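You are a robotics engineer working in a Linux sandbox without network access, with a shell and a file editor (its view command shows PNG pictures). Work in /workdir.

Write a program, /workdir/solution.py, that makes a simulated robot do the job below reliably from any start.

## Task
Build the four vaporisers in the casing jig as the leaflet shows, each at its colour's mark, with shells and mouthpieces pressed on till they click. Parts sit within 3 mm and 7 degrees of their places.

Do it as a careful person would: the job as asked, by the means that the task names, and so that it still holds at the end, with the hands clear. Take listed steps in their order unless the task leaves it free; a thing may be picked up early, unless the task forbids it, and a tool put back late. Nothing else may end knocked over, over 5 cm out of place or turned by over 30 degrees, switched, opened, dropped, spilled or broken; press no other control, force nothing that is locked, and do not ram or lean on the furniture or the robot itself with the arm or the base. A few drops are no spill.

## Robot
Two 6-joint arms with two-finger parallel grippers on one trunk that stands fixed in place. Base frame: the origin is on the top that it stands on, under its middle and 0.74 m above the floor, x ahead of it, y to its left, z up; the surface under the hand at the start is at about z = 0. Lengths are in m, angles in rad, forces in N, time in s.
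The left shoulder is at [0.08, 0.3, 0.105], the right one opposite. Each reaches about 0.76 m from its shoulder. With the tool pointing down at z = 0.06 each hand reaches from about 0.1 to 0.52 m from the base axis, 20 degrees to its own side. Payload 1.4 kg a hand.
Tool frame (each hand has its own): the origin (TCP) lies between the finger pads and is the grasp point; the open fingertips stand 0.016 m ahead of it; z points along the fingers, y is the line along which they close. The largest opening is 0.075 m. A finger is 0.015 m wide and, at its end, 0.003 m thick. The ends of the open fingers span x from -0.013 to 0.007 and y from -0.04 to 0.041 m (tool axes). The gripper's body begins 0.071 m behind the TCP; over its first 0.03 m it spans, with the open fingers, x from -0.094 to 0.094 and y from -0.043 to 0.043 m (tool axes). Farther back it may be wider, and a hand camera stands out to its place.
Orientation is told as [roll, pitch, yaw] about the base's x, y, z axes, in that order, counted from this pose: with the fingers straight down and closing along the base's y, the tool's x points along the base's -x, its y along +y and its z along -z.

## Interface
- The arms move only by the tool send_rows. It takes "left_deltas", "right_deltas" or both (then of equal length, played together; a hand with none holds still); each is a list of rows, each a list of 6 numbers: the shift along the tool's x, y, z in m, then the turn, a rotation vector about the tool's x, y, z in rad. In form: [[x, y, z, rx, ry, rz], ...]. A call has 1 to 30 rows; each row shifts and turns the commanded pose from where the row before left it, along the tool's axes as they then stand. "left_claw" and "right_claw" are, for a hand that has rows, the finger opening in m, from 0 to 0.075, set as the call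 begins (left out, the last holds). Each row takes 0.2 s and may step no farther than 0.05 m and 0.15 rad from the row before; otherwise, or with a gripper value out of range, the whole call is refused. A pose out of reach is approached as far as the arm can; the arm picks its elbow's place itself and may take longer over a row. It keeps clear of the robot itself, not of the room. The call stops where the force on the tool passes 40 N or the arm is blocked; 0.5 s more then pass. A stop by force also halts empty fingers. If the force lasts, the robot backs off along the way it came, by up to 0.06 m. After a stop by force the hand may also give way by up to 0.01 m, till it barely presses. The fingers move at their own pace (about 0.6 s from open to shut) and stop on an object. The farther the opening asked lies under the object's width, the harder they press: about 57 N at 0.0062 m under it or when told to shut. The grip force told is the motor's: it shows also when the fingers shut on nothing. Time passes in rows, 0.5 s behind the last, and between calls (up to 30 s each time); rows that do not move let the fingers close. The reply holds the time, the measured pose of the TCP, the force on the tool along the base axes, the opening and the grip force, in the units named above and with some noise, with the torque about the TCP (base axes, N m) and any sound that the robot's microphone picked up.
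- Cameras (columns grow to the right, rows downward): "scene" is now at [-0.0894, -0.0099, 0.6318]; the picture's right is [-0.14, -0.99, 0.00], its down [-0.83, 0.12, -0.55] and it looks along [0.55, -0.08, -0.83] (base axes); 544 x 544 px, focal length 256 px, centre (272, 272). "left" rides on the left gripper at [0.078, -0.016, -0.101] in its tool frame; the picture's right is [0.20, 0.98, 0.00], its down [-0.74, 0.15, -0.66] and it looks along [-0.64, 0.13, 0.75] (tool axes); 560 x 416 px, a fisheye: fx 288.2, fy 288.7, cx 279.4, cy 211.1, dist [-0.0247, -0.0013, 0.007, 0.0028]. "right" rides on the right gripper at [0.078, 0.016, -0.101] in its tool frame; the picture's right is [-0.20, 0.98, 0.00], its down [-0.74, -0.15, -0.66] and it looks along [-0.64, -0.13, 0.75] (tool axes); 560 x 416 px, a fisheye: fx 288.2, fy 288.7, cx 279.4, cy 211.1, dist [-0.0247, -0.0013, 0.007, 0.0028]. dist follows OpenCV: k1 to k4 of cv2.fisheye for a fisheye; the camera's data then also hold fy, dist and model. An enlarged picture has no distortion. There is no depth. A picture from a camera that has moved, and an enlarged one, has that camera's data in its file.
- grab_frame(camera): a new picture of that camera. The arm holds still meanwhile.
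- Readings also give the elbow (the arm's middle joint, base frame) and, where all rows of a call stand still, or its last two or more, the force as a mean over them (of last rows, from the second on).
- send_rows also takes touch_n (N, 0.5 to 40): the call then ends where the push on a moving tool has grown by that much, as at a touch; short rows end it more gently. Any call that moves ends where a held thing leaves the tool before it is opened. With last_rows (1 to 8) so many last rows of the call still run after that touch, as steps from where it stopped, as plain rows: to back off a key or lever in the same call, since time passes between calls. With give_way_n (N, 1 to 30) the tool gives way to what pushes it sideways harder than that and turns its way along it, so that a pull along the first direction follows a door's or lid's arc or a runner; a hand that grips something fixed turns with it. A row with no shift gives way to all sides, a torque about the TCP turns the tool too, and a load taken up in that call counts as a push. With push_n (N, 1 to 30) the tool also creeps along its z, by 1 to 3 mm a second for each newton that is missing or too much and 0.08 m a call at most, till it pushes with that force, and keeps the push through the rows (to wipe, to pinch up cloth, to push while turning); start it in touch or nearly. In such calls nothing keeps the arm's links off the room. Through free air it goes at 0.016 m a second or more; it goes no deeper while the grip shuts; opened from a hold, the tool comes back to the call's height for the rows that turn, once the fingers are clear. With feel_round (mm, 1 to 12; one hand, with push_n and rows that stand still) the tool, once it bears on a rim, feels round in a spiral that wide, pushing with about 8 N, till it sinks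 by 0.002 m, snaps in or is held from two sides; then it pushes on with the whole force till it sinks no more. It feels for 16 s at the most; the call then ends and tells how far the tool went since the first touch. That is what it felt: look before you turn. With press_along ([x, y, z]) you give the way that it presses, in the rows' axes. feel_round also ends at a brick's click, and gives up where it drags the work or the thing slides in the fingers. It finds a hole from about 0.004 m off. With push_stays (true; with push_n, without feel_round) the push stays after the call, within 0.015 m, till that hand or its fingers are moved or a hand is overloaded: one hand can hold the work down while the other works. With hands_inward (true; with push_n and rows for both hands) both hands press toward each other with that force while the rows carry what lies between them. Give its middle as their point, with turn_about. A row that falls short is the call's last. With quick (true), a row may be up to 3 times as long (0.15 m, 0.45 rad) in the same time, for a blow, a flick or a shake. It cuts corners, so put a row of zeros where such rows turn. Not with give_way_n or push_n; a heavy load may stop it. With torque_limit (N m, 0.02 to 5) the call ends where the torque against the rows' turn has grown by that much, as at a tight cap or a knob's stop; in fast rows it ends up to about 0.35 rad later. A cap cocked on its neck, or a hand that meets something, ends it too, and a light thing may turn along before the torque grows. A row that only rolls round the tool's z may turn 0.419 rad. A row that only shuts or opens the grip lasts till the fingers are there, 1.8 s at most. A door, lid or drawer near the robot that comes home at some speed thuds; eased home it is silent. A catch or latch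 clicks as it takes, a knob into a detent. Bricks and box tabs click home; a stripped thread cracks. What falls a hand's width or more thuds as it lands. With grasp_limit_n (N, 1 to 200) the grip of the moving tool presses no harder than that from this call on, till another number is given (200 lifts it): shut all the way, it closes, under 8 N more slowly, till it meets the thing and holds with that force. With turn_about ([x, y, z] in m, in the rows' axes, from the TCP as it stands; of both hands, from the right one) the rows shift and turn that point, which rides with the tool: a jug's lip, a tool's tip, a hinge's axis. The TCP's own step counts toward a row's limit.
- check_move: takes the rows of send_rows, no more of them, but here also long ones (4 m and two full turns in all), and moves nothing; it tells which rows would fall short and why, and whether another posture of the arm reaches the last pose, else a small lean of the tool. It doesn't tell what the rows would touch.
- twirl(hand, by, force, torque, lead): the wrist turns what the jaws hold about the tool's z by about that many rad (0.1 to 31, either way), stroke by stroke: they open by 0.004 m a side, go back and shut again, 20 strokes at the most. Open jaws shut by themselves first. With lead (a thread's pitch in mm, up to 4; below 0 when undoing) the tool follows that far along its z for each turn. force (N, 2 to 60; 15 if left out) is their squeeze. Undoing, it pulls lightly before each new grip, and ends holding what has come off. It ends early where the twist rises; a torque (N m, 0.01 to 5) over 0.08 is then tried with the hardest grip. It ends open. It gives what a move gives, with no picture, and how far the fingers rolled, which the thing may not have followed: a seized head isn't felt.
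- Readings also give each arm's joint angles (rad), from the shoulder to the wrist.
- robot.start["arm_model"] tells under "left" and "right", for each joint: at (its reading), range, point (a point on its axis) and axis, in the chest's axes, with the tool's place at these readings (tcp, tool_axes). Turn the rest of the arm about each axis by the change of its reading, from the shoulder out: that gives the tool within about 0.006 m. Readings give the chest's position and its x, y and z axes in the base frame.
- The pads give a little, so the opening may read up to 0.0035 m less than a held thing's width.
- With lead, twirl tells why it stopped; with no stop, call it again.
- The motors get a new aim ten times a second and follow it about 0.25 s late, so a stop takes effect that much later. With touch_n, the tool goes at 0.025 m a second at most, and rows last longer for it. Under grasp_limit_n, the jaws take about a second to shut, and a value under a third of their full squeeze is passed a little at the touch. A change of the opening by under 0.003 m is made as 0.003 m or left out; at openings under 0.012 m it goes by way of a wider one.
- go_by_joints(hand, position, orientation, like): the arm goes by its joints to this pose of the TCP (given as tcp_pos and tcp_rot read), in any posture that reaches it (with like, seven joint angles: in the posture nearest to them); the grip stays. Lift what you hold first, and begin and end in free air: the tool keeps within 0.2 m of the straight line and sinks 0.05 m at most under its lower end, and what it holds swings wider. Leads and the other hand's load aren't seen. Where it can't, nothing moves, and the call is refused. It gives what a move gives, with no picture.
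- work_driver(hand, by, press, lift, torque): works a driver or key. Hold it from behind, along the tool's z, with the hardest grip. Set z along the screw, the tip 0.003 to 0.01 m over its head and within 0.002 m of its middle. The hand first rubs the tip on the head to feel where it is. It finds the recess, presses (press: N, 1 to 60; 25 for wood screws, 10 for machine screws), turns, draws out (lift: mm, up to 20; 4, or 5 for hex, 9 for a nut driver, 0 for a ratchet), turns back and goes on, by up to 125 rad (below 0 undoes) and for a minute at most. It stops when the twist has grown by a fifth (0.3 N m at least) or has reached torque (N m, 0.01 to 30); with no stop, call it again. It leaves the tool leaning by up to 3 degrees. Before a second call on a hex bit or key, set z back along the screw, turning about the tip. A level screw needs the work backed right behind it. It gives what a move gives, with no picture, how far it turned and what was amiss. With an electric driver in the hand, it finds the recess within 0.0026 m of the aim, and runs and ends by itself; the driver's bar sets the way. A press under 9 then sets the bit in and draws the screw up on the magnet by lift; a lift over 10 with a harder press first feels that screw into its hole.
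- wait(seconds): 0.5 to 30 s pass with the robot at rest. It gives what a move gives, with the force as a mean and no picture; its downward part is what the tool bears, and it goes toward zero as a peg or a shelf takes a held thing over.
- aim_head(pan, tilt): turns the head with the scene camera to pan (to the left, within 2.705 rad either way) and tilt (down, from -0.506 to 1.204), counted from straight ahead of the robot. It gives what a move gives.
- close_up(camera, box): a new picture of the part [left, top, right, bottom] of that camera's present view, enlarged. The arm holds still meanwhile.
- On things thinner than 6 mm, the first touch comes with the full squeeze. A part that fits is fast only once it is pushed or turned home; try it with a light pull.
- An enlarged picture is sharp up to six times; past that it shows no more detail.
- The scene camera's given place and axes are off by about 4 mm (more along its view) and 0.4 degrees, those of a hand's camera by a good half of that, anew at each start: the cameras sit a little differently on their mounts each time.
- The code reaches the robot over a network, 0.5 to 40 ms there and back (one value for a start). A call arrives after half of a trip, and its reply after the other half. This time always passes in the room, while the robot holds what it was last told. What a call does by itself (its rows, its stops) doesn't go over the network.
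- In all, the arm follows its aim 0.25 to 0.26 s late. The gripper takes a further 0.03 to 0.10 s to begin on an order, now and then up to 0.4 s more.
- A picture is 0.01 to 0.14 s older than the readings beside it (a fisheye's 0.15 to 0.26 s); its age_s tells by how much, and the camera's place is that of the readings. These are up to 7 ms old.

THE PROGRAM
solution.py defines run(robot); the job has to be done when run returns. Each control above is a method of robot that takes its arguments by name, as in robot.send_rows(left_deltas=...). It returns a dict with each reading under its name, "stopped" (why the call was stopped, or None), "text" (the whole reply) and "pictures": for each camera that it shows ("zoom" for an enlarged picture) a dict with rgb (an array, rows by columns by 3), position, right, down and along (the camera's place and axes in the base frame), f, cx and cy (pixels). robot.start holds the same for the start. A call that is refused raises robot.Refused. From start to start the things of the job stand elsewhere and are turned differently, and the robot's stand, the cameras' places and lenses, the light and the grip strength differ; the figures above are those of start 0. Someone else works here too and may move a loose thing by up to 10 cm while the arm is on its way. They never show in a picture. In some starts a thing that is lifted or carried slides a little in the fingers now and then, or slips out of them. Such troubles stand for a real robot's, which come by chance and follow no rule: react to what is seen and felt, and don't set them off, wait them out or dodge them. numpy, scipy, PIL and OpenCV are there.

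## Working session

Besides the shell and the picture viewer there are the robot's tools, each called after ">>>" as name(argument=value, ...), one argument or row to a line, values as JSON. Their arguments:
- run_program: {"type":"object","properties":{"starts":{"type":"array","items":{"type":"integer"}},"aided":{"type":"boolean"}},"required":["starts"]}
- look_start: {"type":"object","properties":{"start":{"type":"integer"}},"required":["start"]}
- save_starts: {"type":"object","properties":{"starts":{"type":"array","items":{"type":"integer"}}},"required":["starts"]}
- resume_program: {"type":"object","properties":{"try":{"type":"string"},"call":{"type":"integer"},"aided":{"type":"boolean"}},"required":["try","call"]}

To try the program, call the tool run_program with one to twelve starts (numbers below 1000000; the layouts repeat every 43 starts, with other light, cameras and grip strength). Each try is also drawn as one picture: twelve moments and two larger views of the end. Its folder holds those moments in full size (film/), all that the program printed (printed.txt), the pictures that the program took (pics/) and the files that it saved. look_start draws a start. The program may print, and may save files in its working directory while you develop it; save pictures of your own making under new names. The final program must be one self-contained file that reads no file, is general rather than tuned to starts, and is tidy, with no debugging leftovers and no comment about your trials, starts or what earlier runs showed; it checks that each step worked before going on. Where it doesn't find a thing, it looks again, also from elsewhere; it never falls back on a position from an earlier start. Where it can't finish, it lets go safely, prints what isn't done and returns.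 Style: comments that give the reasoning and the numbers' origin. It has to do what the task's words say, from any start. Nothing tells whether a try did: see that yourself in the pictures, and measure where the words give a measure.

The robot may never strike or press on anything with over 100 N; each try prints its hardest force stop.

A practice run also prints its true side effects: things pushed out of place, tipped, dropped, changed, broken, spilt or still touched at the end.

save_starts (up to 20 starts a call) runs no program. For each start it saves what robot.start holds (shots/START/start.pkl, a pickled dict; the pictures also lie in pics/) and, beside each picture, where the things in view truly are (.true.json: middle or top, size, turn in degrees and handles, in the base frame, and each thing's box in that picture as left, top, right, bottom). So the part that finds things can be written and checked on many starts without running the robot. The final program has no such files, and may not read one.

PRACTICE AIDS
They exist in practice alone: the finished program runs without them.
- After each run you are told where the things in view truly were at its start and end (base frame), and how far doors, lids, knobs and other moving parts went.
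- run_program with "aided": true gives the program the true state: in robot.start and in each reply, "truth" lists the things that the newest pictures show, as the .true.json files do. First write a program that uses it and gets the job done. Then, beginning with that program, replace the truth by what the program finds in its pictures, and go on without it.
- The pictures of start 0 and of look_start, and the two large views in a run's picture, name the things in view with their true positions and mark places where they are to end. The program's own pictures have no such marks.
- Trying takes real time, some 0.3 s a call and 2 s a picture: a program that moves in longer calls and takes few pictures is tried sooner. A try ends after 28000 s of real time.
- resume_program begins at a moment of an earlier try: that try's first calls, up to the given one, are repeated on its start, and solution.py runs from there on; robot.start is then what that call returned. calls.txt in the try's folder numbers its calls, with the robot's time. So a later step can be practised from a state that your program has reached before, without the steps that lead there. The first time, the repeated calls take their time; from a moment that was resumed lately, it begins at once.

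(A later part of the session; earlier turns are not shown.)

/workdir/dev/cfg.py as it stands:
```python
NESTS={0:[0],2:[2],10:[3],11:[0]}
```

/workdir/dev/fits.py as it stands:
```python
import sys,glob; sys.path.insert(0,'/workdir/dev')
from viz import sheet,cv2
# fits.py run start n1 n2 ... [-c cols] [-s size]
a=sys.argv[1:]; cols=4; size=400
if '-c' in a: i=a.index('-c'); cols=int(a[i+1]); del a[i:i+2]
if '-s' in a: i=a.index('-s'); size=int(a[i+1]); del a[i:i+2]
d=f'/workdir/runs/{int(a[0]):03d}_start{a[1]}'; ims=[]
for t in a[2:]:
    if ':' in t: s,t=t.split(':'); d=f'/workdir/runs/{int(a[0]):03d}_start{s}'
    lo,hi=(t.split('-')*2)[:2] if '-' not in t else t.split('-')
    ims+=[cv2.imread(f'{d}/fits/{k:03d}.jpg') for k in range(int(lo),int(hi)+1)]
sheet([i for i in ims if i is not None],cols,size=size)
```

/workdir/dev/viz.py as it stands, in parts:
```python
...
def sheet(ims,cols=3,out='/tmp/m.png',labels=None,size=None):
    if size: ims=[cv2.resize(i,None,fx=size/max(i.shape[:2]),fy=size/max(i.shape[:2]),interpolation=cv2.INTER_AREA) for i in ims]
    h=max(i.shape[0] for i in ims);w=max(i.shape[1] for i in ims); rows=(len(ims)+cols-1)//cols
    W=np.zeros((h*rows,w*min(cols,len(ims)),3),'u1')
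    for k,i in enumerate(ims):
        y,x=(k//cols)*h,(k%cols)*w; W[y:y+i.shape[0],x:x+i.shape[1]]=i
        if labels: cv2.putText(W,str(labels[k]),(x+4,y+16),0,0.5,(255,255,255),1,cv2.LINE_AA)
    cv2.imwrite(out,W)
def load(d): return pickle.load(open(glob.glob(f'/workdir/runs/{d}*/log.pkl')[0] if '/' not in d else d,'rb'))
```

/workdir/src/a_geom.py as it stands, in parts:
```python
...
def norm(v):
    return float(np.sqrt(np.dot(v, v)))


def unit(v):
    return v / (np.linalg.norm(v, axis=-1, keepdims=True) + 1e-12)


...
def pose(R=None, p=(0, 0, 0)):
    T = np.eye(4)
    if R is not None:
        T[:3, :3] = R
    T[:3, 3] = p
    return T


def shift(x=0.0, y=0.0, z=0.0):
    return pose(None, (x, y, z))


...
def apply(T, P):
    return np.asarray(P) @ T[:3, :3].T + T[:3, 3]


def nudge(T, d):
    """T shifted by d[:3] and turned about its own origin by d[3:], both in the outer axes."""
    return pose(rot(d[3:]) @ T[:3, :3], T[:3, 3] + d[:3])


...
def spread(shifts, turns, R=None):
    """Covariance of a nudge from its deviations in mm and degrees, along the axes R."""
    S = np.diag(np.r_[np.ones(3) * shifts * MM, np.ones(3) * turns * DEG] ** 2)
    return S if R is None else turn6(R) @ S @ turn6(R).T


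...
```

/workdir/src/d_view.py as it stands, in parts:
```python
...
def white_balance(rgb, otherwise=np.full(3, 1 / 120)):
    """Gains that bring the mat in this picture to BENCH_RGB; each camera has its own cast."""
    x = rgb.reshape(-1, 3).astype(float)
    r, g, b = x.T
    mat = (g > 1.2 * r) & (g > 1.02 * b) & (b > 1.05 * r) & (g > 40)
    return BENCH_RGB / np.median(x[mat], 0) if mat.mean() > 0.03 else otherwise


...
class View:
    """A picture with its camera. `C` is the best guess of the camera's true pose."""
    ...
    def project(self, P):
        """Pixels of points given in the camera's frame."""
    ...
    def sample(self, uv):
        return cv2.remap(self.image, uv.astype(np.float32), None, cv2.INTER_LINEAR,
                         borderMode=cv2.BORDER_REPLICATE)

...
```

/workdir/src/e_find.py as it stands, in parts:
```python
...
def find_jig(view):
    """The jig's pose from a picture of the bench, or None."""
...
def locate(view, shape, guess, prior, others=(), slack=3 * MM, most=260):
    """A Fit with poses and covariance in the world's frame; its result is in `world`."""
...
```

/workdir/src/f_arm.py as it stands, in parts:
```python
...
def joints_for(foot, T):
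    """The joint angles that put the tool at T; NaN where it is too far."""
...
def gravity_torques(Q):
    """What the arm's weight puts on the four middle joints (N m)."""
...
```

View /tmp/m.png

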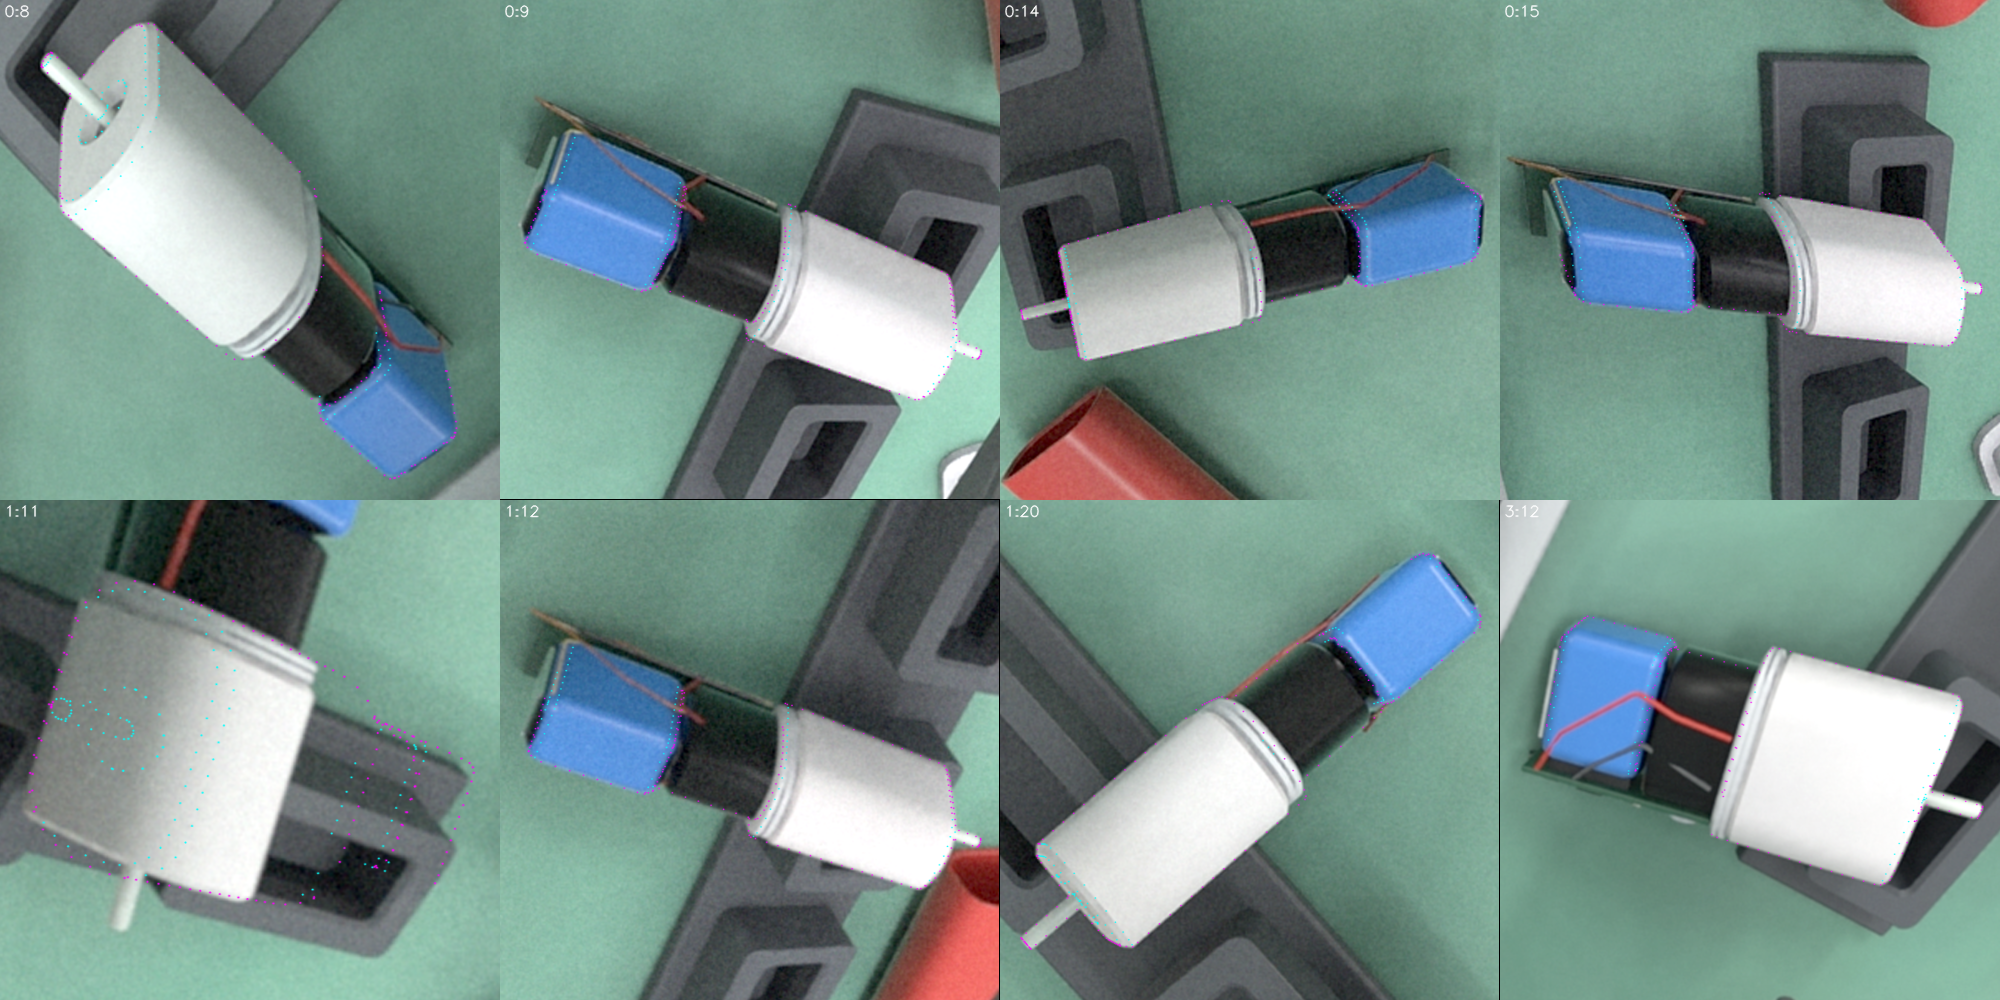

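```bash
cd /workdir && cat >> dev/viz.py <<'E'
def rectify(v,T,axis,at,lo,hi,ppm=12,gamma=0.6):
    """picture on the plane axis=at (mm) of a thing at camera pose T, with a mm grid"""
    o=[a for a in range(3) if a!=axis]
    a,b=np.meshgrid(np.arange(lo[0],hi[0],1/ppm),np.arange(hi[1],lo[1],-1/ppm))
    P=np.zeros(a.shape+(3,)); P[...,axis]=at; P[...,o[0]]=a; P[...,o[1]]=b
    im=np.clip(np.maximum(v.sample(v.project(apply(T,P*MM))),0)**gamma*190,0,255).astype('u1')[...,::-1].copy()
    for x in range(int(np.ceil(lo[0]/5))*5,int(hi[0])+1,5):
        for y in range(int(np.ceil(lo[1]/5))*5,int(hi[1])+1,5):
            cv2.drawMarker(im,(int((x-lo[0])*ppm),int((hi[1]-y)*ppm)),(0,255,255) if x*y==0 else (255,0,255),0,7)
    return im
E
python3 - <<'E'
import sys; sys.path.insert(0,'dev')
from viz import *
obs=[o for o in pickle.load(open('/tmp/obs.pkl','rb')) if o['kind']=='core' and o['support']>.55]
S=CORE.shapes[WHITE]; ims=[];lab=[]
for o in obs:
    p=load(o['run'])[o['i']]; v=View(p,white_balance(p['rgb']))
    F=Fit(v,S,o['T'],spread(5,3),slack=3*MM)
    eye=unit(inv(F.T)[:3,3]-[0,0,.02])
    if eye[0]>.2: ims.append(rectify(v,F.T,0,12.5,(-17,-6),(17,42),10)); lab.append(f"{o['run'][-1]}:{o['i']} +x {eye.round(1)}")
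    if abs(eye[1])>.35: ims.append(rectify(v,F.T,1,6.5*np.sign(eye[1]),(-17,-6),(17,42),10)); lab.append(f"{o['run'][-1]}:{o['i']} y {eye.round(1)}")
print(len(ims)); sheet(ims[:18],6,labels=lab)
E
```

```text
17
```

View /tmp/m.png

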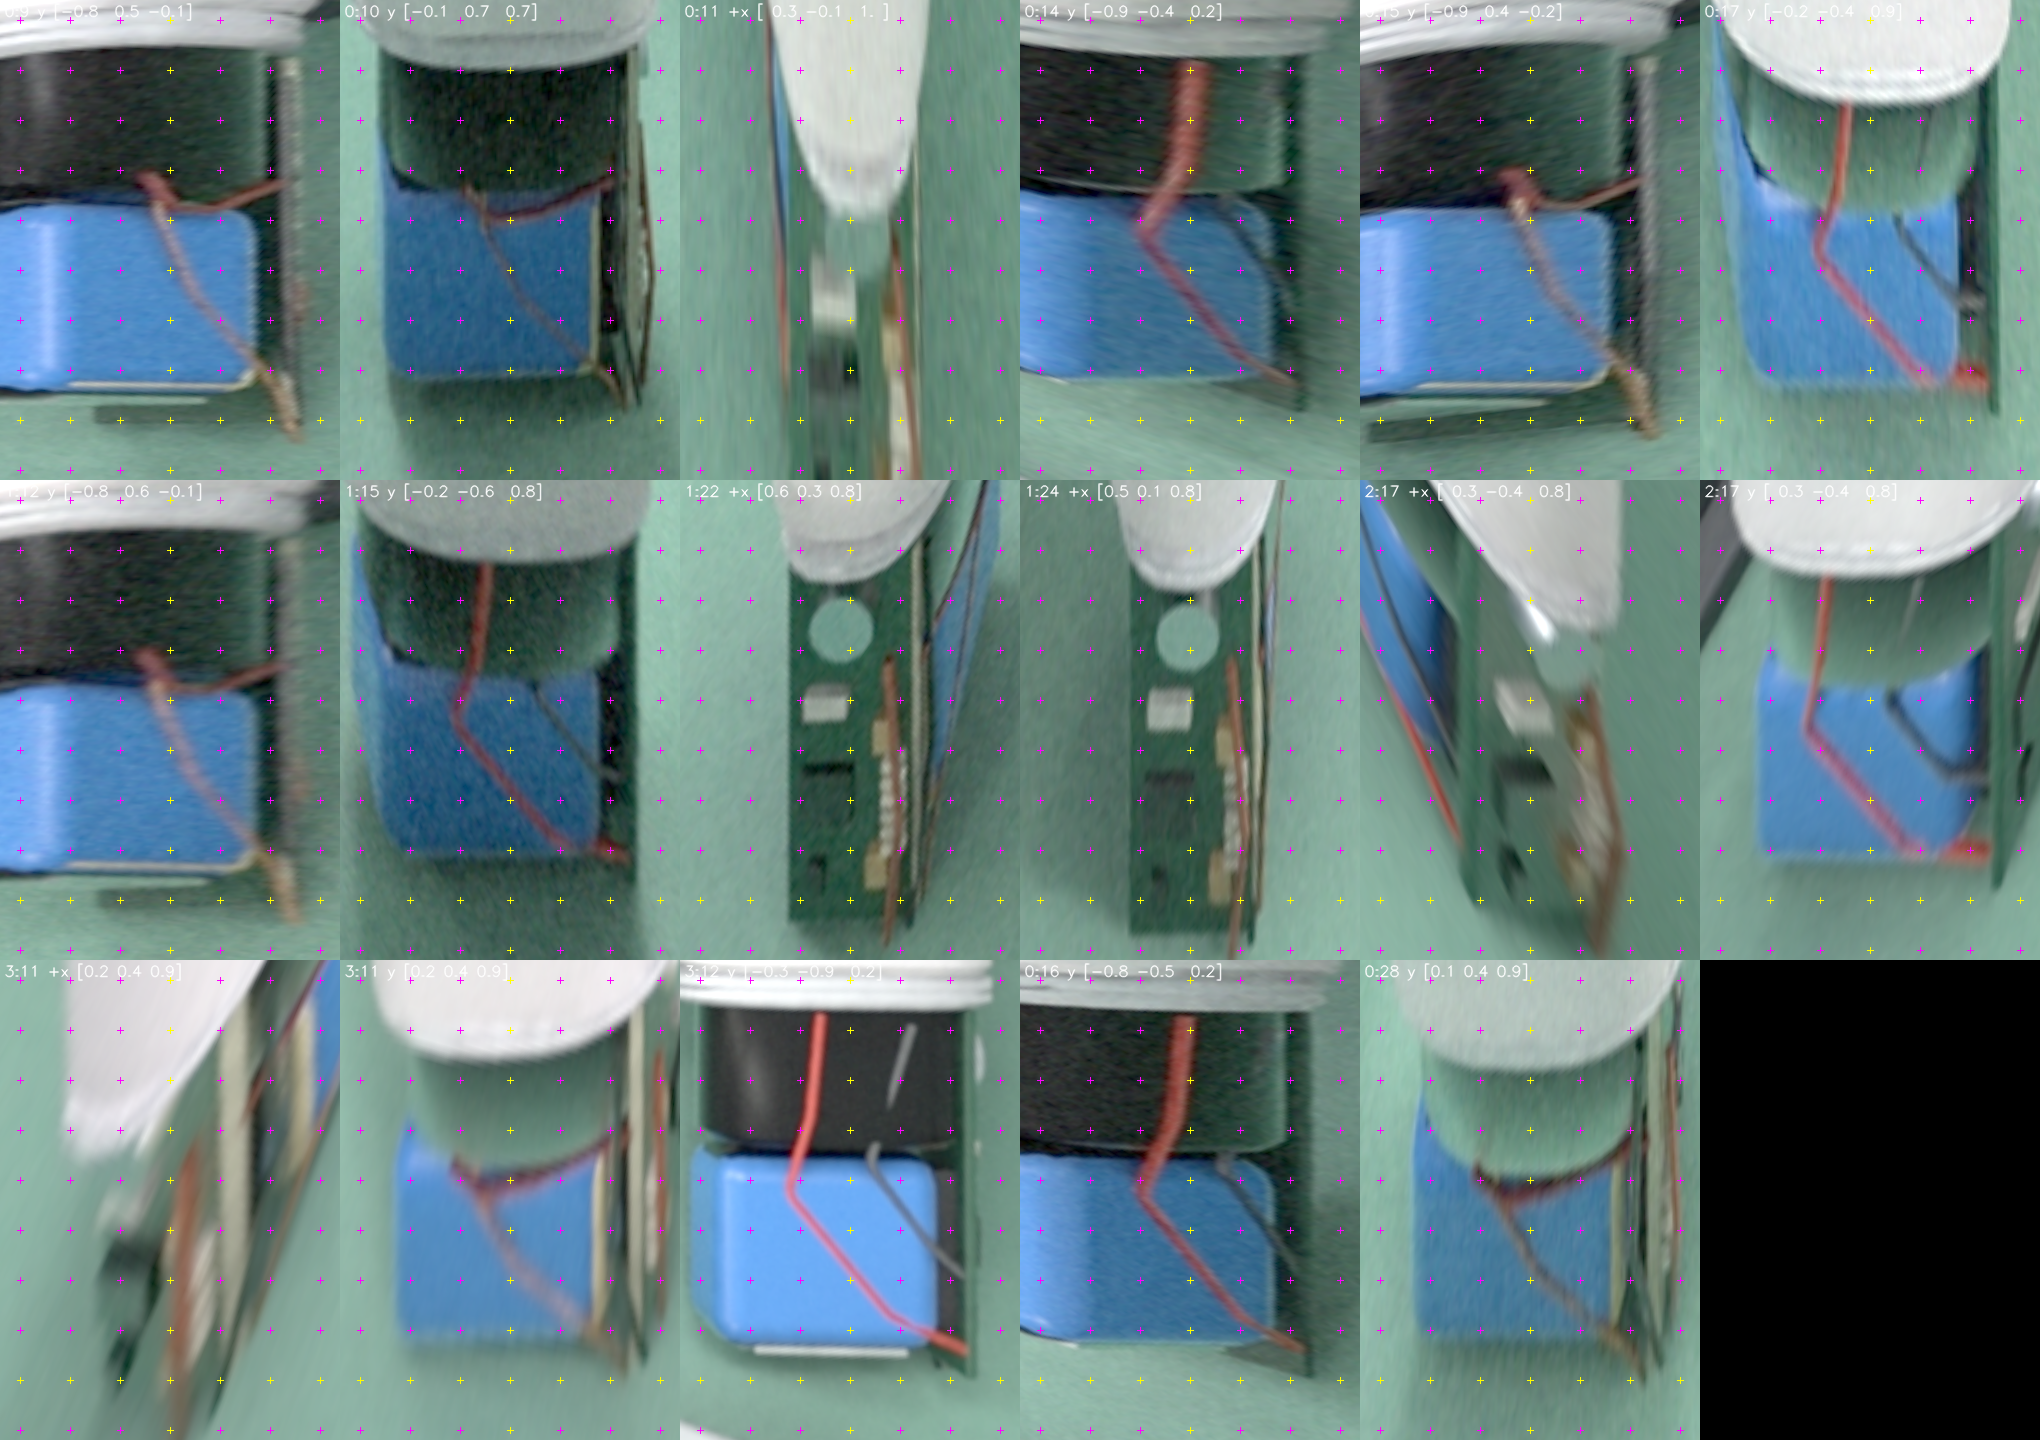

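```bash
cd /workdir && python3 - <<'E'
import sys; sys.path.insert(0,'dev')
from viz import *
obs=pickle.load(open('/tmp/obs.pkl','rb')); ims=[];lab=[]
K={'cap':CAP,'shell':SHELL,'seal':SEAL,'mouthpiece':MOUTHPIECE}
def views(kind,zs,n):
    out=[]
    for o in obs:
        if o['kind']!=kind or o['support']<.7: continue
        p=load(o['run'])[o['i']]; v=View(p,white_balance(p['rgb'])); S=K[kind].shapes[o['col'] or WHITE]
        F=Fit(v,S,o['T'],spread(5,3),slack=3*MM); eye=inv(F.T)[:3,3]
        for z,sg in zs: out.append((sg*unit(eye)[2]*v.f[0]/norm(eye),v,F.T,z,f"{kind} {o['run'][-1]}:{o['i']} z{z} {unit(eye).round(1)}"))
    out.sort(key=lambda x:-x[0])
    for s,v,T,z,l in out[:n]: ims.append(rectify(v,T,2,z,(-21,-14),(21,14),12)); lab.append(l)
views('cap',[(17,1)],8); views('shell',[(73,1),(0,-1)],4); views('seal',[(1.9,1)],4); views('mouthpiece',[(0,-1)],4)
sheet(ims,4,labels=lab)
E
```

```text
(no output)
```

View /tmp/m.png

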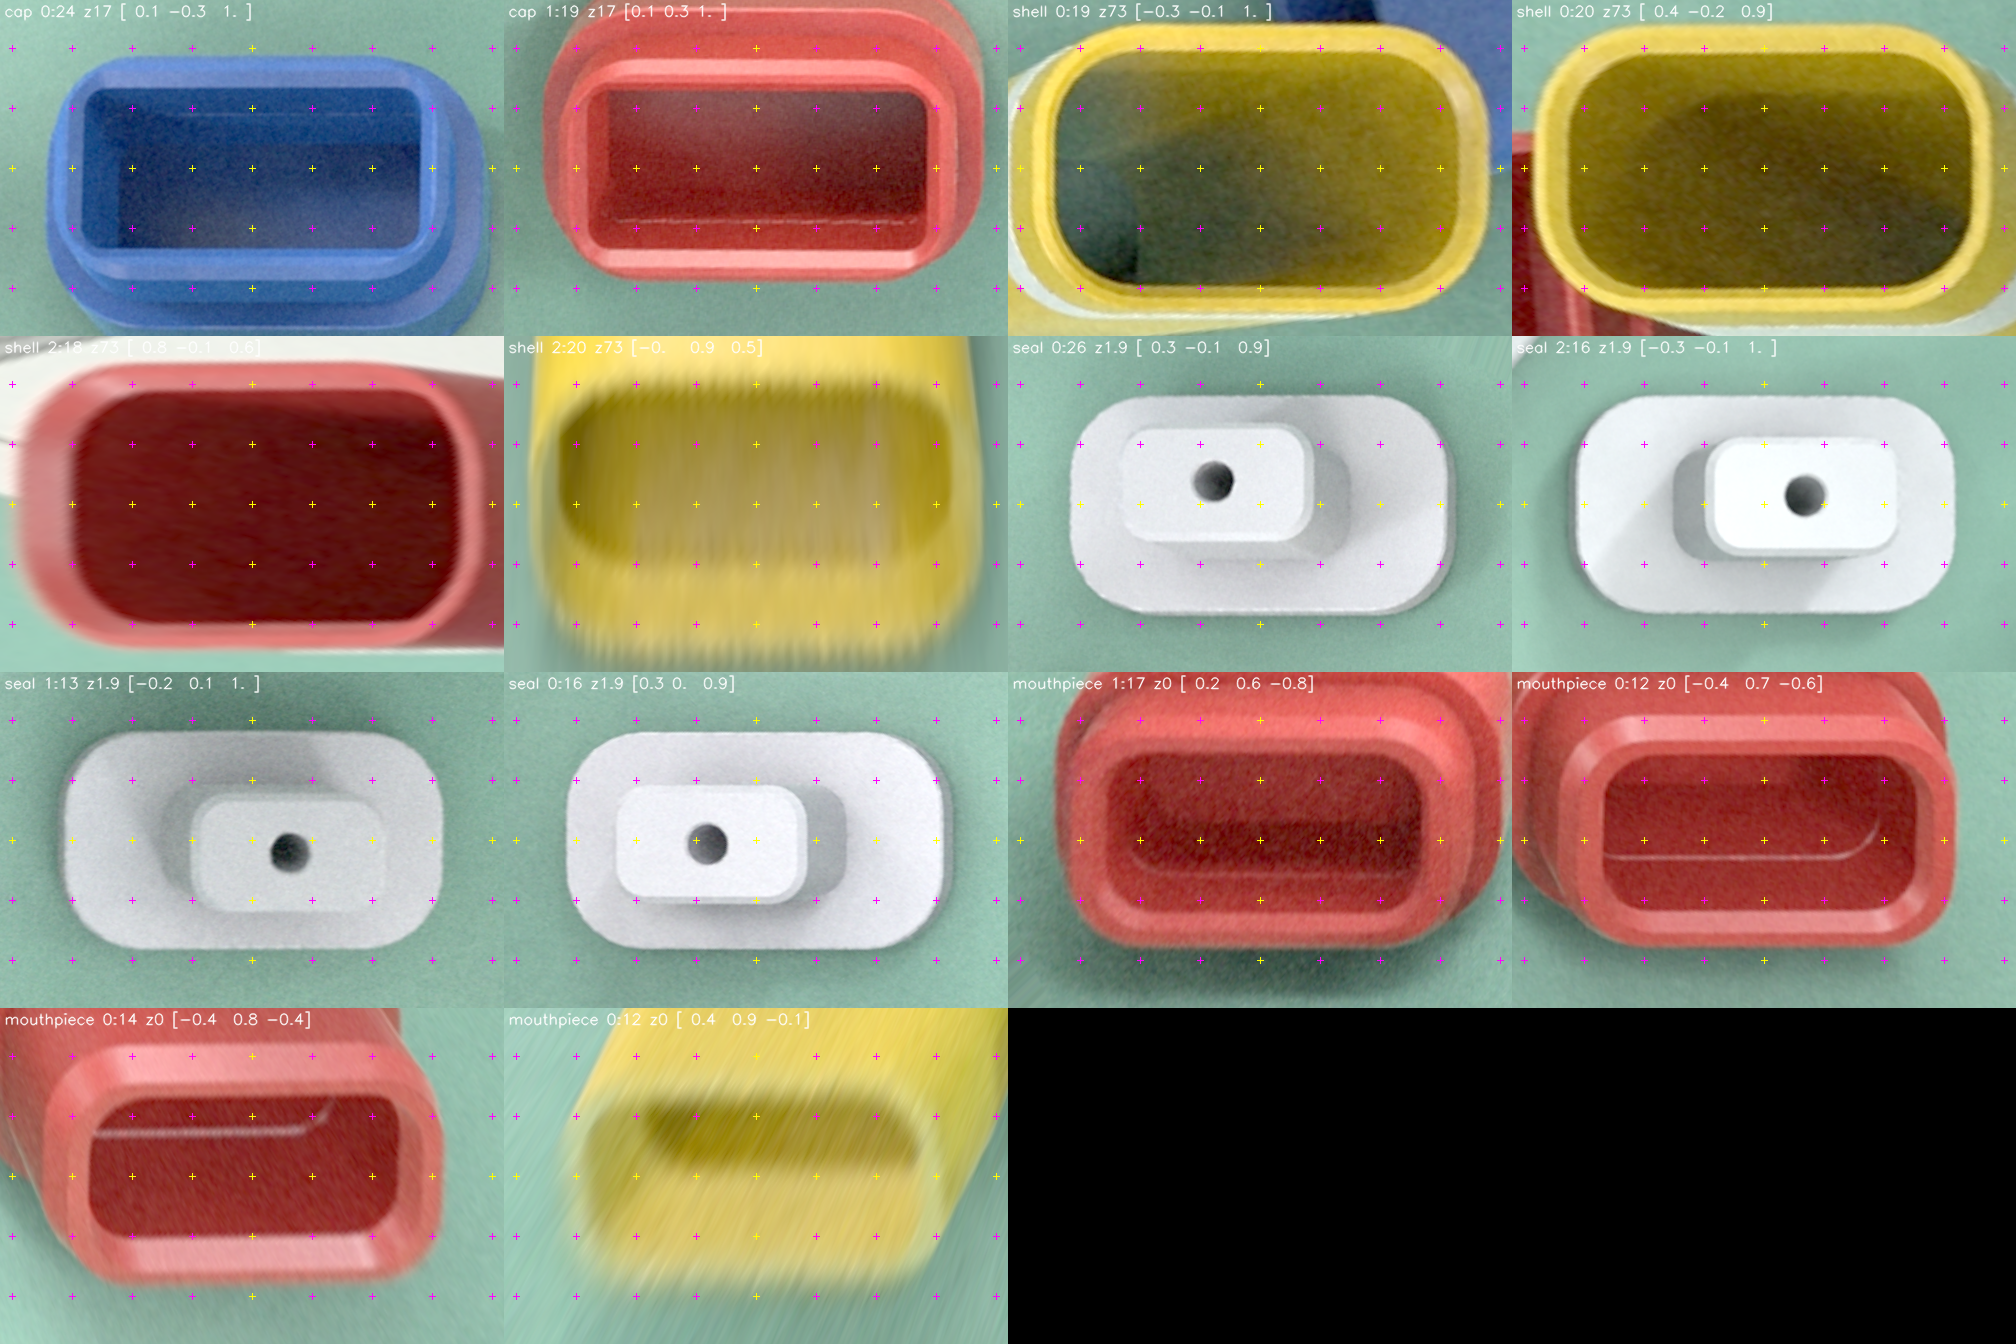

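```bash
cd /workdir && grep -A1 "calibrate\|fingers" runs/009_start2/dev.txt | grep -v "^--" | cut -c1-190 | tail -32; python3 dev/fits.py 9 2 10-21 -c 6 -s 330
```

```text
  28   66    surprise 1.0 (7.7 -0.5 0.0)mm (0.9 -1.3 1.2)deg left (0.1 -0.1 -0.3)mm (-0.0 -0.0 0.0)deg
  34   74    #6 fingers sup 0.94 n 143
  34   76    #7 calibrate sup 0.80 n 382
  34   76    surprise 1.1 (1.3 2.1 -0.2)mm (-0.2 -0.0 0.1)deg left (-0.1 -0.1 -0.0)mm (0.1 -0.0 -0.1)deg
  43   87    #8 calibrate sup 0.90 n 334
  43   87    surprise 1.3 (-2.0 0.7 0.1)mm (-0.1 -0.5 -0.0)deg left (-0.2 0.1 0.3)mm (0.0 0.1 0.0)deg
  47   92    #9 calibrate sup 1.00 n 246
  47   92    surprise 1.8 (0.9 1.6 1.7)mm (-0.2 0.3 -0.1)deg left (0.1 -0.5 -0.2)mm (0.1 -0.0 0.1)deg
  51   99    #10 calibrate sup 0.77 n 364
  51   99    surprise 1.5 (0.2 0.2 0.2)mm (0.1 0.0 0.1)deg left (-0.3 -0.5 -0.1)mm (0.0 -0.0 -0.1)deg
  59  108    #11 fingers sup 0.78 n 147
  59  110    #12 calibrate sup 0.98 n 341
  59  110    surprise 1.4 (6.4 -6.0 5.8)mm (-0.8 -0.5 -2.7)deg left (0.4 0.2 -0.1)mm (0.0 0.0 0.0)deg
  66  118    #13 fingers sup 0.90 n 142
  66  119    #14 calibrate sup 0.96 n 236
  66  119    surprise 5.8 (0.0 0.0 0.0)mm (0.0 0.0 0.0)deg left (-8.3 18.6 19.6)mm (4.6 -2.8 -0.2)deg
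  68  123    #15 calibrate sup 0.81 n 330
  68  123    surprise 5.9 (0.0 0.0 0.0)mm (0.0 0.0 0.0)deg left (-6.8 17.6 19.8)mm (4.6 -3.1 -0.4)deg
  70  127    #16 calibrate sup 0.85 n 336
  70  127    surprise 6.0 (0.0 0.0 0.0)mm (0.0 0.0 0.0)deg left (-2.7 15.5 18.9)mm (3.7 -3.3 -0.6)deg
  72  131    #17 calibrate sup 0.83 n 274
  72  131    surprise 5.9 (0.0 0.0 0.0)mm (0.0 0.0 0.0)deg left (-2.2 14.6 18.2)mm (3.5 -3.6 -0.6)deg
  74  134    #18 calibrate sup 0.88 n 328
  74  134    surprise 6.1 (0.0 0.0 0.0)mm (0.0 0.0 0.0)deg left (-3.3 15.7 15.9)mm (3.4 -3.3 0.1)deg
  77  138    #19 calibrate sup 0.80 n 239
  77  138    surprise 6.0 (0.0 0.0 0.0)mm (0.0 0.0 0.0)deg left (-9.6 19.6 25.3)mm (4.9 -2.3 -0.6)deg
  79  142    #20 calibrate sup 0.89 n 267
  79  142    surprise 5.9 (0.0 0.0 0.0)mm (0.0 0.0 0.0)deg left (-6.7 17.0 29.5)mm (4.6 -2.4 -1.0)deg
  81  146    #21 calibrate sup 0.73 n 317
  81  146    surprise 6.0 (0.0 0.0 0.0)mm (0.0 0.0 0.0)deg left (-3.1 13.3 29.2)mm (3.9 -2.7 -1.5)deg
  83  149    #22 calibrate sup 0.76 n 277
  83  149    surprise 6.1 (0.0 0.0 0.0)mm (0.0 0.0 0.0)deg left (-1.2 11.8 29.7)mm (3.9 -2.8 -1.8)deg
```

View /tmp/m.png

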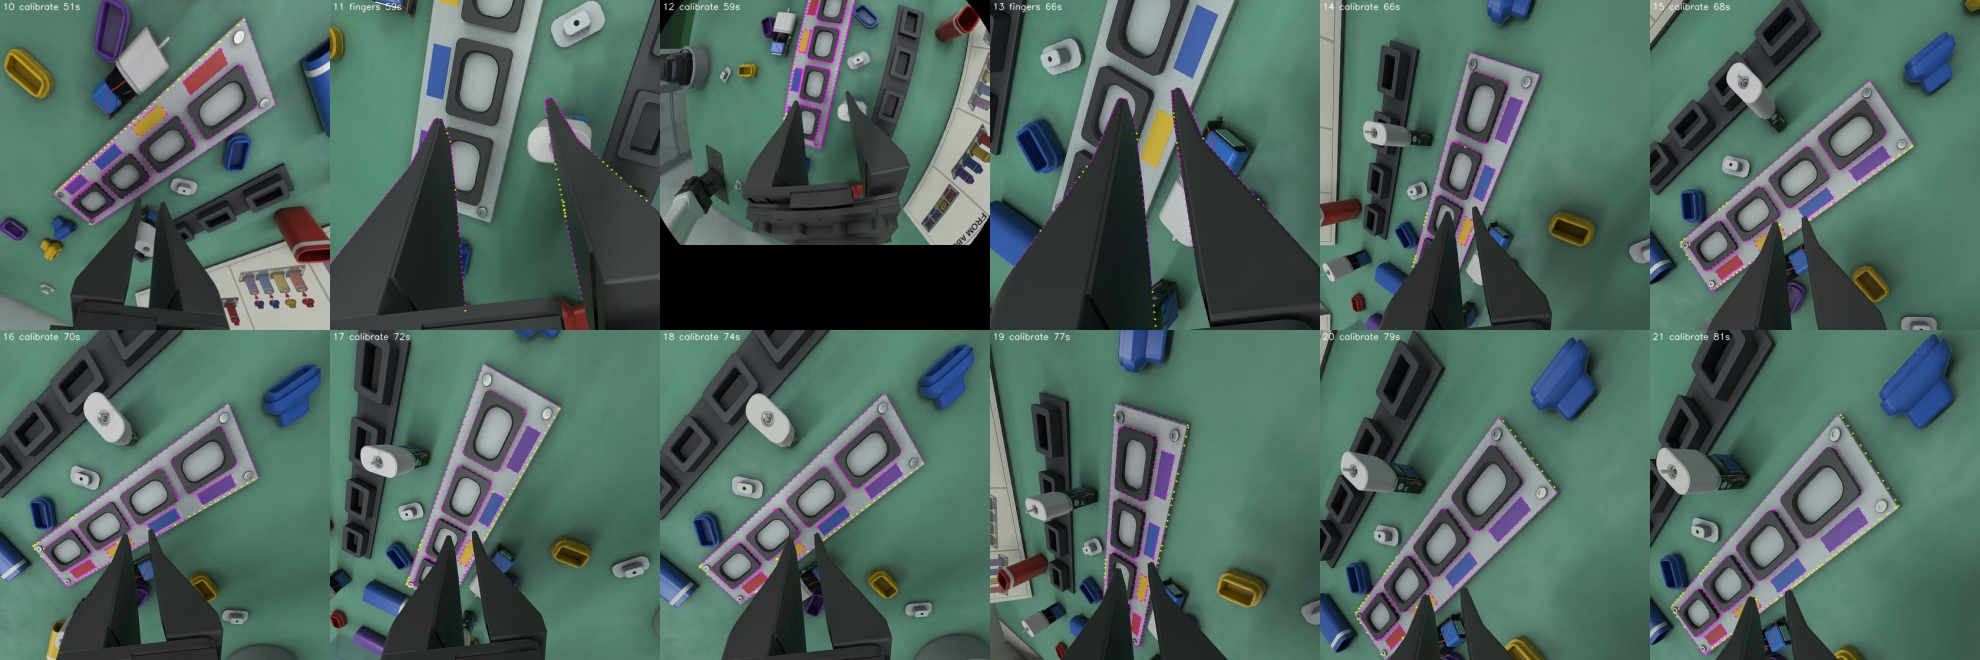

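```bash
cd /workdir && ls runs/009_start2/pics | grep png | tr '\n' ' '; cat runs/009_start2/pics/036_right.json 2>/dev/null | head -c 600; echo; sed -n 28,66p runs/009_start2/calls.txt | tr '\n' ';'; grep -n "jig support\|rack\|^.*left (" runs/009_start2/dev.txt | head -4 | cut -c1-200; grep "left (\|right (" runs/009_*/dev.txt | grep -v surprise | cut -c1-250; cat dev/calfit.py
```

```text
000_left.png 000_right.png 000_scene.png 001_zoom.png 003_zoom.png 007_scene.png 008_zoom.png 009_zoom.png 010_zoom.png 011_zoom.png 012_zoom.png 013_zoom.png 014_zoom.png 015_zoom.png 018_zoom.png 019_left.png 022_zoom.png 023_zoom.png 027_zoom.png 029_zoom.png 032_zoom.png 036_zoom.png 037_right.png 040_zoom.png 041_zoom.png 043_zoom.png 045_zoom.png 048_zoom.png 050_zoom.png 052_zoom.png 055_zoom.png 057_zoom.png 059_zoom.png 
28 55.0 s send_rows;29 59.1 s send_rows;30 59.1 s close_up;31 59.1 s grab_frame;32 65.6 s send_rows;33 65.6 s close_up;34 65.7 s close_up;35 68.2 s send_rows;36 68.2 s close_up;37 70.2 s send_rows;38 70.2 s close_up;39 72.4 s send_rows;40 72.4 s close_up;41 74.5 s send_rows;42 74.5 s close_up;43 77.0 s send_rows;44 77.0 s close_up;45 79.0 s send_rows;46 79.0 s close_up;47 80.8 s send_rows;48 80.8 s close_up;49 82.6 s send_rows;50 82.6 s close_up;3:   6   17 jig support 0.8361164601916218
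4:   6   17 rack 0.9593242660087625 (0.1 0.0 -0.6)mm (-0.0 0.0 -0.0)deg
29:  28   66    surprise 1.0 (7.7 -0.5 0.0)mm (0.9 -1.3 1.2)deg left (0.1 -0.1 -0.3)mm (-0.0 -0.0 0.0)deg
32:  34   76    surprise 1.1 (1.3 2.1 -0.2)mm (-0.2 -0.0 0.1)deg left (-0.1 -0.1 -0.0)mm (0.1 -0.0 -0.1)deg
runs/009_start0/dev.txt:  50   98 left (-7.2 -1.6 -0.3)mm (0.3 -0.3 0.1)deg [ 0.2  -0.49  0.12 -1.22  0.19  0.13  0.04  0.05  0.34  1.06] (3.0 0.1 -1.7)mm (0.1 -0.1 -0.1)deg
runs/009_start0/dev.txt:  80  140 right (-3.8 -4.0 -1.2)mm (-0.3 -0.2 -0.3)deg [-0.82 -0.43 -0.26 -0.43 -2.59  2.5   0.04  0.05  0.44  0.97] (-2.8 2.5 1.3)mm (0.2 0.0 -0.1)deg
runs/009_start10/dev.txt:  53  102 left (9.6 -0.2 -0.9)mm (0.1 -0.3 0.4)deg [ 1.09 -0.04 -0.12  2.57  2.89 -3.12  0.06  0.05  0.32  0.97] (-0.2 -1.8 1.4)mm (-0.2 0.2 -0.0)deg
runs/009_start10/dev.txt:  83  142 right (10.4 -1.3 -1.3)mm (-0.1 -0.1 -0.0)deg [-0.11 -0.49  0.36  2.45  0.72 -1.01  0.03  0.05  0.38  0.82] (4.2 1.1 -0.2)mm (0.3 0.1 0.0)deg
runs/009_start11/dev.txt:  52   97 left (-11.1 0.8 1.3)mm (0.1 -0.0 -0.0)deg [-0.07 -0.12 -0.33 -2.33  1.73 -1.15  0.05  0.05  0.44  0.93] (-0.7 2.7 3.8)mm (-0.1 0.1 0.1)deg
runs/009_start11/dev.txt:  89  144 right (-13.2 -3.2 -0.5)mm (-0.3 -0.2 -0.2)deg [-0.54 -0.27 -0.41 -1.58 -0.72  1.82  0.04  0.06  0.49  0.96] (-1.8 -0.3 1.7)mm (0.1 0.2 -0.1)deg
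runs/009_start2/dev.txt:  51   99 left (5.1 0.0 0.1)mm (-0.0 -0.1 0.1)deg [ 0.24 -0.35 -0.14  0.08 -1.48 -0.97  0.06  0.05  0.43  0.72] (0.6 -1.3 -2.1)mm (-0.1 0.2 0.1)deg
runs/009_start2/dev.txt:  83  149 right (-1.0 -2.3 0.6)mm (0.1 -0.1 -0.2)deg [-0.57 -0.63 -0.36  0.21  0.78  2.22  0.04  0.05  0.35  0.9 ] (-2.5 2.3 -1.8)mm (0.0 -0.1 0.0)deg
import sys; sys.path.insert(0,'/workdir/dev')
from viz import *
import kin
from scipy.optimize import least_squares
D=pickle.load(open('/tmp/cal2.pkl','rb'))
MASS=[(1,[0,0,0.13],1.2),(2,[-0.03,0,0.13],1.0),(3,[0,0,0.05],0.45),(4,[0,0,0.0],0.4),(5,[0,0,0.07],0.7)]
AX=[2,1,1,1,0,2]
def grav(k,q):
    F=k.frames(q); tau=np.zeros(6)
    for i,c,m in MASS:
        c=apply(F[i],c)
        for j in range(i+1): tau[j]+=np.cross(c-F[j][:3,3],[0,0,-9.81*m])@F[j][:3,AX[j]]
    return tau
def prep(key):
    s,h=key; k=kin.Kin(h); d=D[key]
    X=np.mean([gap(pose(),inv(kin.tool_pose(o['read'],h))@o['C']) for o in d],0); CAM=nudge(pose(),X)
    for o in d: o['q']=k.ik(o['C']@inv(CAM)); o['tau']=grav(k,o['q'])
    return k,CAM,[o for o in d if not o['fish']]
def solve(key,feat,show=False,extra=None):
    k,CAM,d=prep(key); Fe=[feat(o) for o in d]; n=Fe[0].shape[1]
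    def res(x,raw=False):
        r=[]
        for o,f in zip(d,Fe):
            T=k.fk(o['q']+f@x[12:]); C=T@nudge(CAM,x[:6]); J=nudge(o['J'],x[6:12])
            e=gap(inv(C)@J,o['T'])
            if raw:
                Tt=J@inv(o['T'])@inv(nudge(CAM,x[:6])); r.append(np.r_[gap(T,Tt),k.ik(Tt)-k.ik(T)]); continue
            S=np.linalg.inv(o['info'])+spread(0.7,0.15); r.append(np.linalg.solve(np.linalg.cholesky(S),e))
        if raw: return np.array(r)
        return np.r_[np.concatenate(r),x[:3]/.003,x[3:6]/.005,x[6:9]/.006,x[9:12]/.005,x[12:]/0.1]
    R=least_squares(res,np.zeros(12+n),loss='soft_l1',x_scale=0.01); E=res(R.x,True)
    md=lambda E:1.48*np.median(np.abs(E),0)
    print(key,'mm',(md(E[:,:3])/MM).round(2),'deg',(md(E[:,3:6])/DEG).round(2),'q',(md(E[:,6:])/DEG).round(2))
    if show: print('    cam',(R.x[:6]*[1e3,1e3,1e3,57,57,57]).round(1),'jig',(R.x[6:12]*[1e3,1e3,1e3,57,57,57]).round(1),'\n    ',(R.x[12:]/DEG).round(2))
    return d,E,R.x
if __name__=='__main__':
    I=np.eye(6)
    for name,feat in (('offs',lambda o:I),('offs+sag',lambda o:np.hstack([I,np.diag(o['tau'])[:,1:5]])),):
        print(name)
        for key in D: solve(key,feat,True)
```

```bash
cd /workdir && export OMP_NUM_THREADS=1 OPENBLAS_NUM_THREADS=1 && cat >> dev/viz.py <<'E'
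import json
def pic(run,n):
    f=glob.glob(f'/workdir/runs/{run}/pics/{n:03d}_*.png' if isinstance(n,int) else f'/workdir/runs/{run}/pics/{n}.png')[0]
    p=json.load(open(f[:-3]+'json')); p['rgb']=cv2.imread(f)[...,::-1].copy(); return p
E
python3 - <<'E'
import sys; sys.path.insert(0,'dev')
from viz import *
from f_arm import *
from devlog import six
run='009_start2'
p=pic(run,7); print({k:v for k,v in p.items() if k!='rgb'})
v=View(p,white_balance(p['rgb'][200:350,200:350])); J=find_jig(v); J=locate(v,JIG,J,spread([5,5,.1],[.1,.1,3])).world; print(J[:3,3])
p0=pic(run,'000_right'); T0=pose(DOWN,(0.3983,-0.298,0.1307)); 
M=pose(np.array([[-0.20,0.98,0],[-0.74,-0.15,-0.66],[-0.64,-0.13,0.75]]).T,(0.078,0.016,-0.101)); u,_,w=np.linalg.svd(M[:3,:3]); M[:3,:3]=u@w
foot=shift(0.06,-0.3,0.105)
for n in (37,41,43,45,48,50,52,55,57,59):
    p=pic(run,n); v=View(p,white_balance(p['rgb']))
    F=locate(v,JIG,J,spread(20,5),slack=40*MM); F=locate(v,JIG,F.world,spread(20,5),slack=6*MM)
    C=J@inv(F.T); q=joints_for(foot,v.C@inv(M)); qt=joints_for(foot,C@inv(nudge(M,np.r_[-2.5e-3,2.3e-3,-1.8e-3,0,0,0])))
    print(n,'%.2f'%F.support,p.get('age_s'),(q/DEG).round(0),((qt-q)/DEG).round(1),gravity_torques(q).round(1))
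E
```

```text
{'position': [-0.0928, 0.0, 0.6274], 'right': [0.0, -1.0, 0.0], 'down': [-0.8666, 0.0, -0.4989], 'along': [0.4989, 0.0, -0.8666], 'f': 210.4, 'cx': 272.0, 'cy': 272.0, 'age_s': 0.092}
[0.3083 0.0431 0.    ]
37 0.87 0.164 [ 33.  30.  74.  77. -27.  97.] [-0.5 -2.3  2.  -0.9  1.5  2.1] [ 9.1  5.  -0.   0.2]
41 0.76 0.174 [ 84.  23.  86.  71.  37. -35.] [-3.8  0.3  1.2  0.3 -1.6 -2.5] [ 8.2  5.  -0.  -0.3]
43 0.79 0.176 [ 83.  21.  88.  70.  36. -71.] [-4.1  0.8 -0.   1.2 -2.3 -2.9] [ 8.   5.   0.  -0.3]
45 0.84 0.168 [ 70.  17.  88.  66.  17. -91.] [-3.8  2.4 -1.8  3.1 -2.1 -1.6] [ 7.7  5.3  0.2 -0.1]
48 0.68 0.163 [ 70.  20.  84.  68.  18. -58.] [-4.3  2.6 -2.6  3.6 -3.1 -2.2] [ 8.1  5.3  0.2 -0.1]
50 0.83 0.178 [ 70.  28.  72.  78.  17. -84.] [-3.4  2.4 -2.   3.1 -1.6 -0.9] [ 8.9  5.1  0.  -0.1]
52 0.72 0.161 [ 89.   3. 109.  59.  40. -26.] [-5.  -0.1  0.9  0.5 -2.8 -3.8] [ 5.6  5.2  0.2 -0.3]
55 0.88 0.182 [ 87. -10. 119.  52.  38. -62.] [-5.6 -0.2  1.4 -0.4 -3.7 -4.3] [ 4.1  5.5  0.4 -0.3]
57 0.70 0.181 [ 76. -14. 122.  44.  26. -78.] [-6.1  1.4 -0.2  1.3 -4.8 -3.8] [ 3.8  5.7  0.7 -0.2]
59 0.68 0.182 [ 75. -16. 123.  44.  24. -71.] [-5.9  1.3  0.1  1.  -4.7 -3.9] [ 3.5  5.7  0.7 -0.2]
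```

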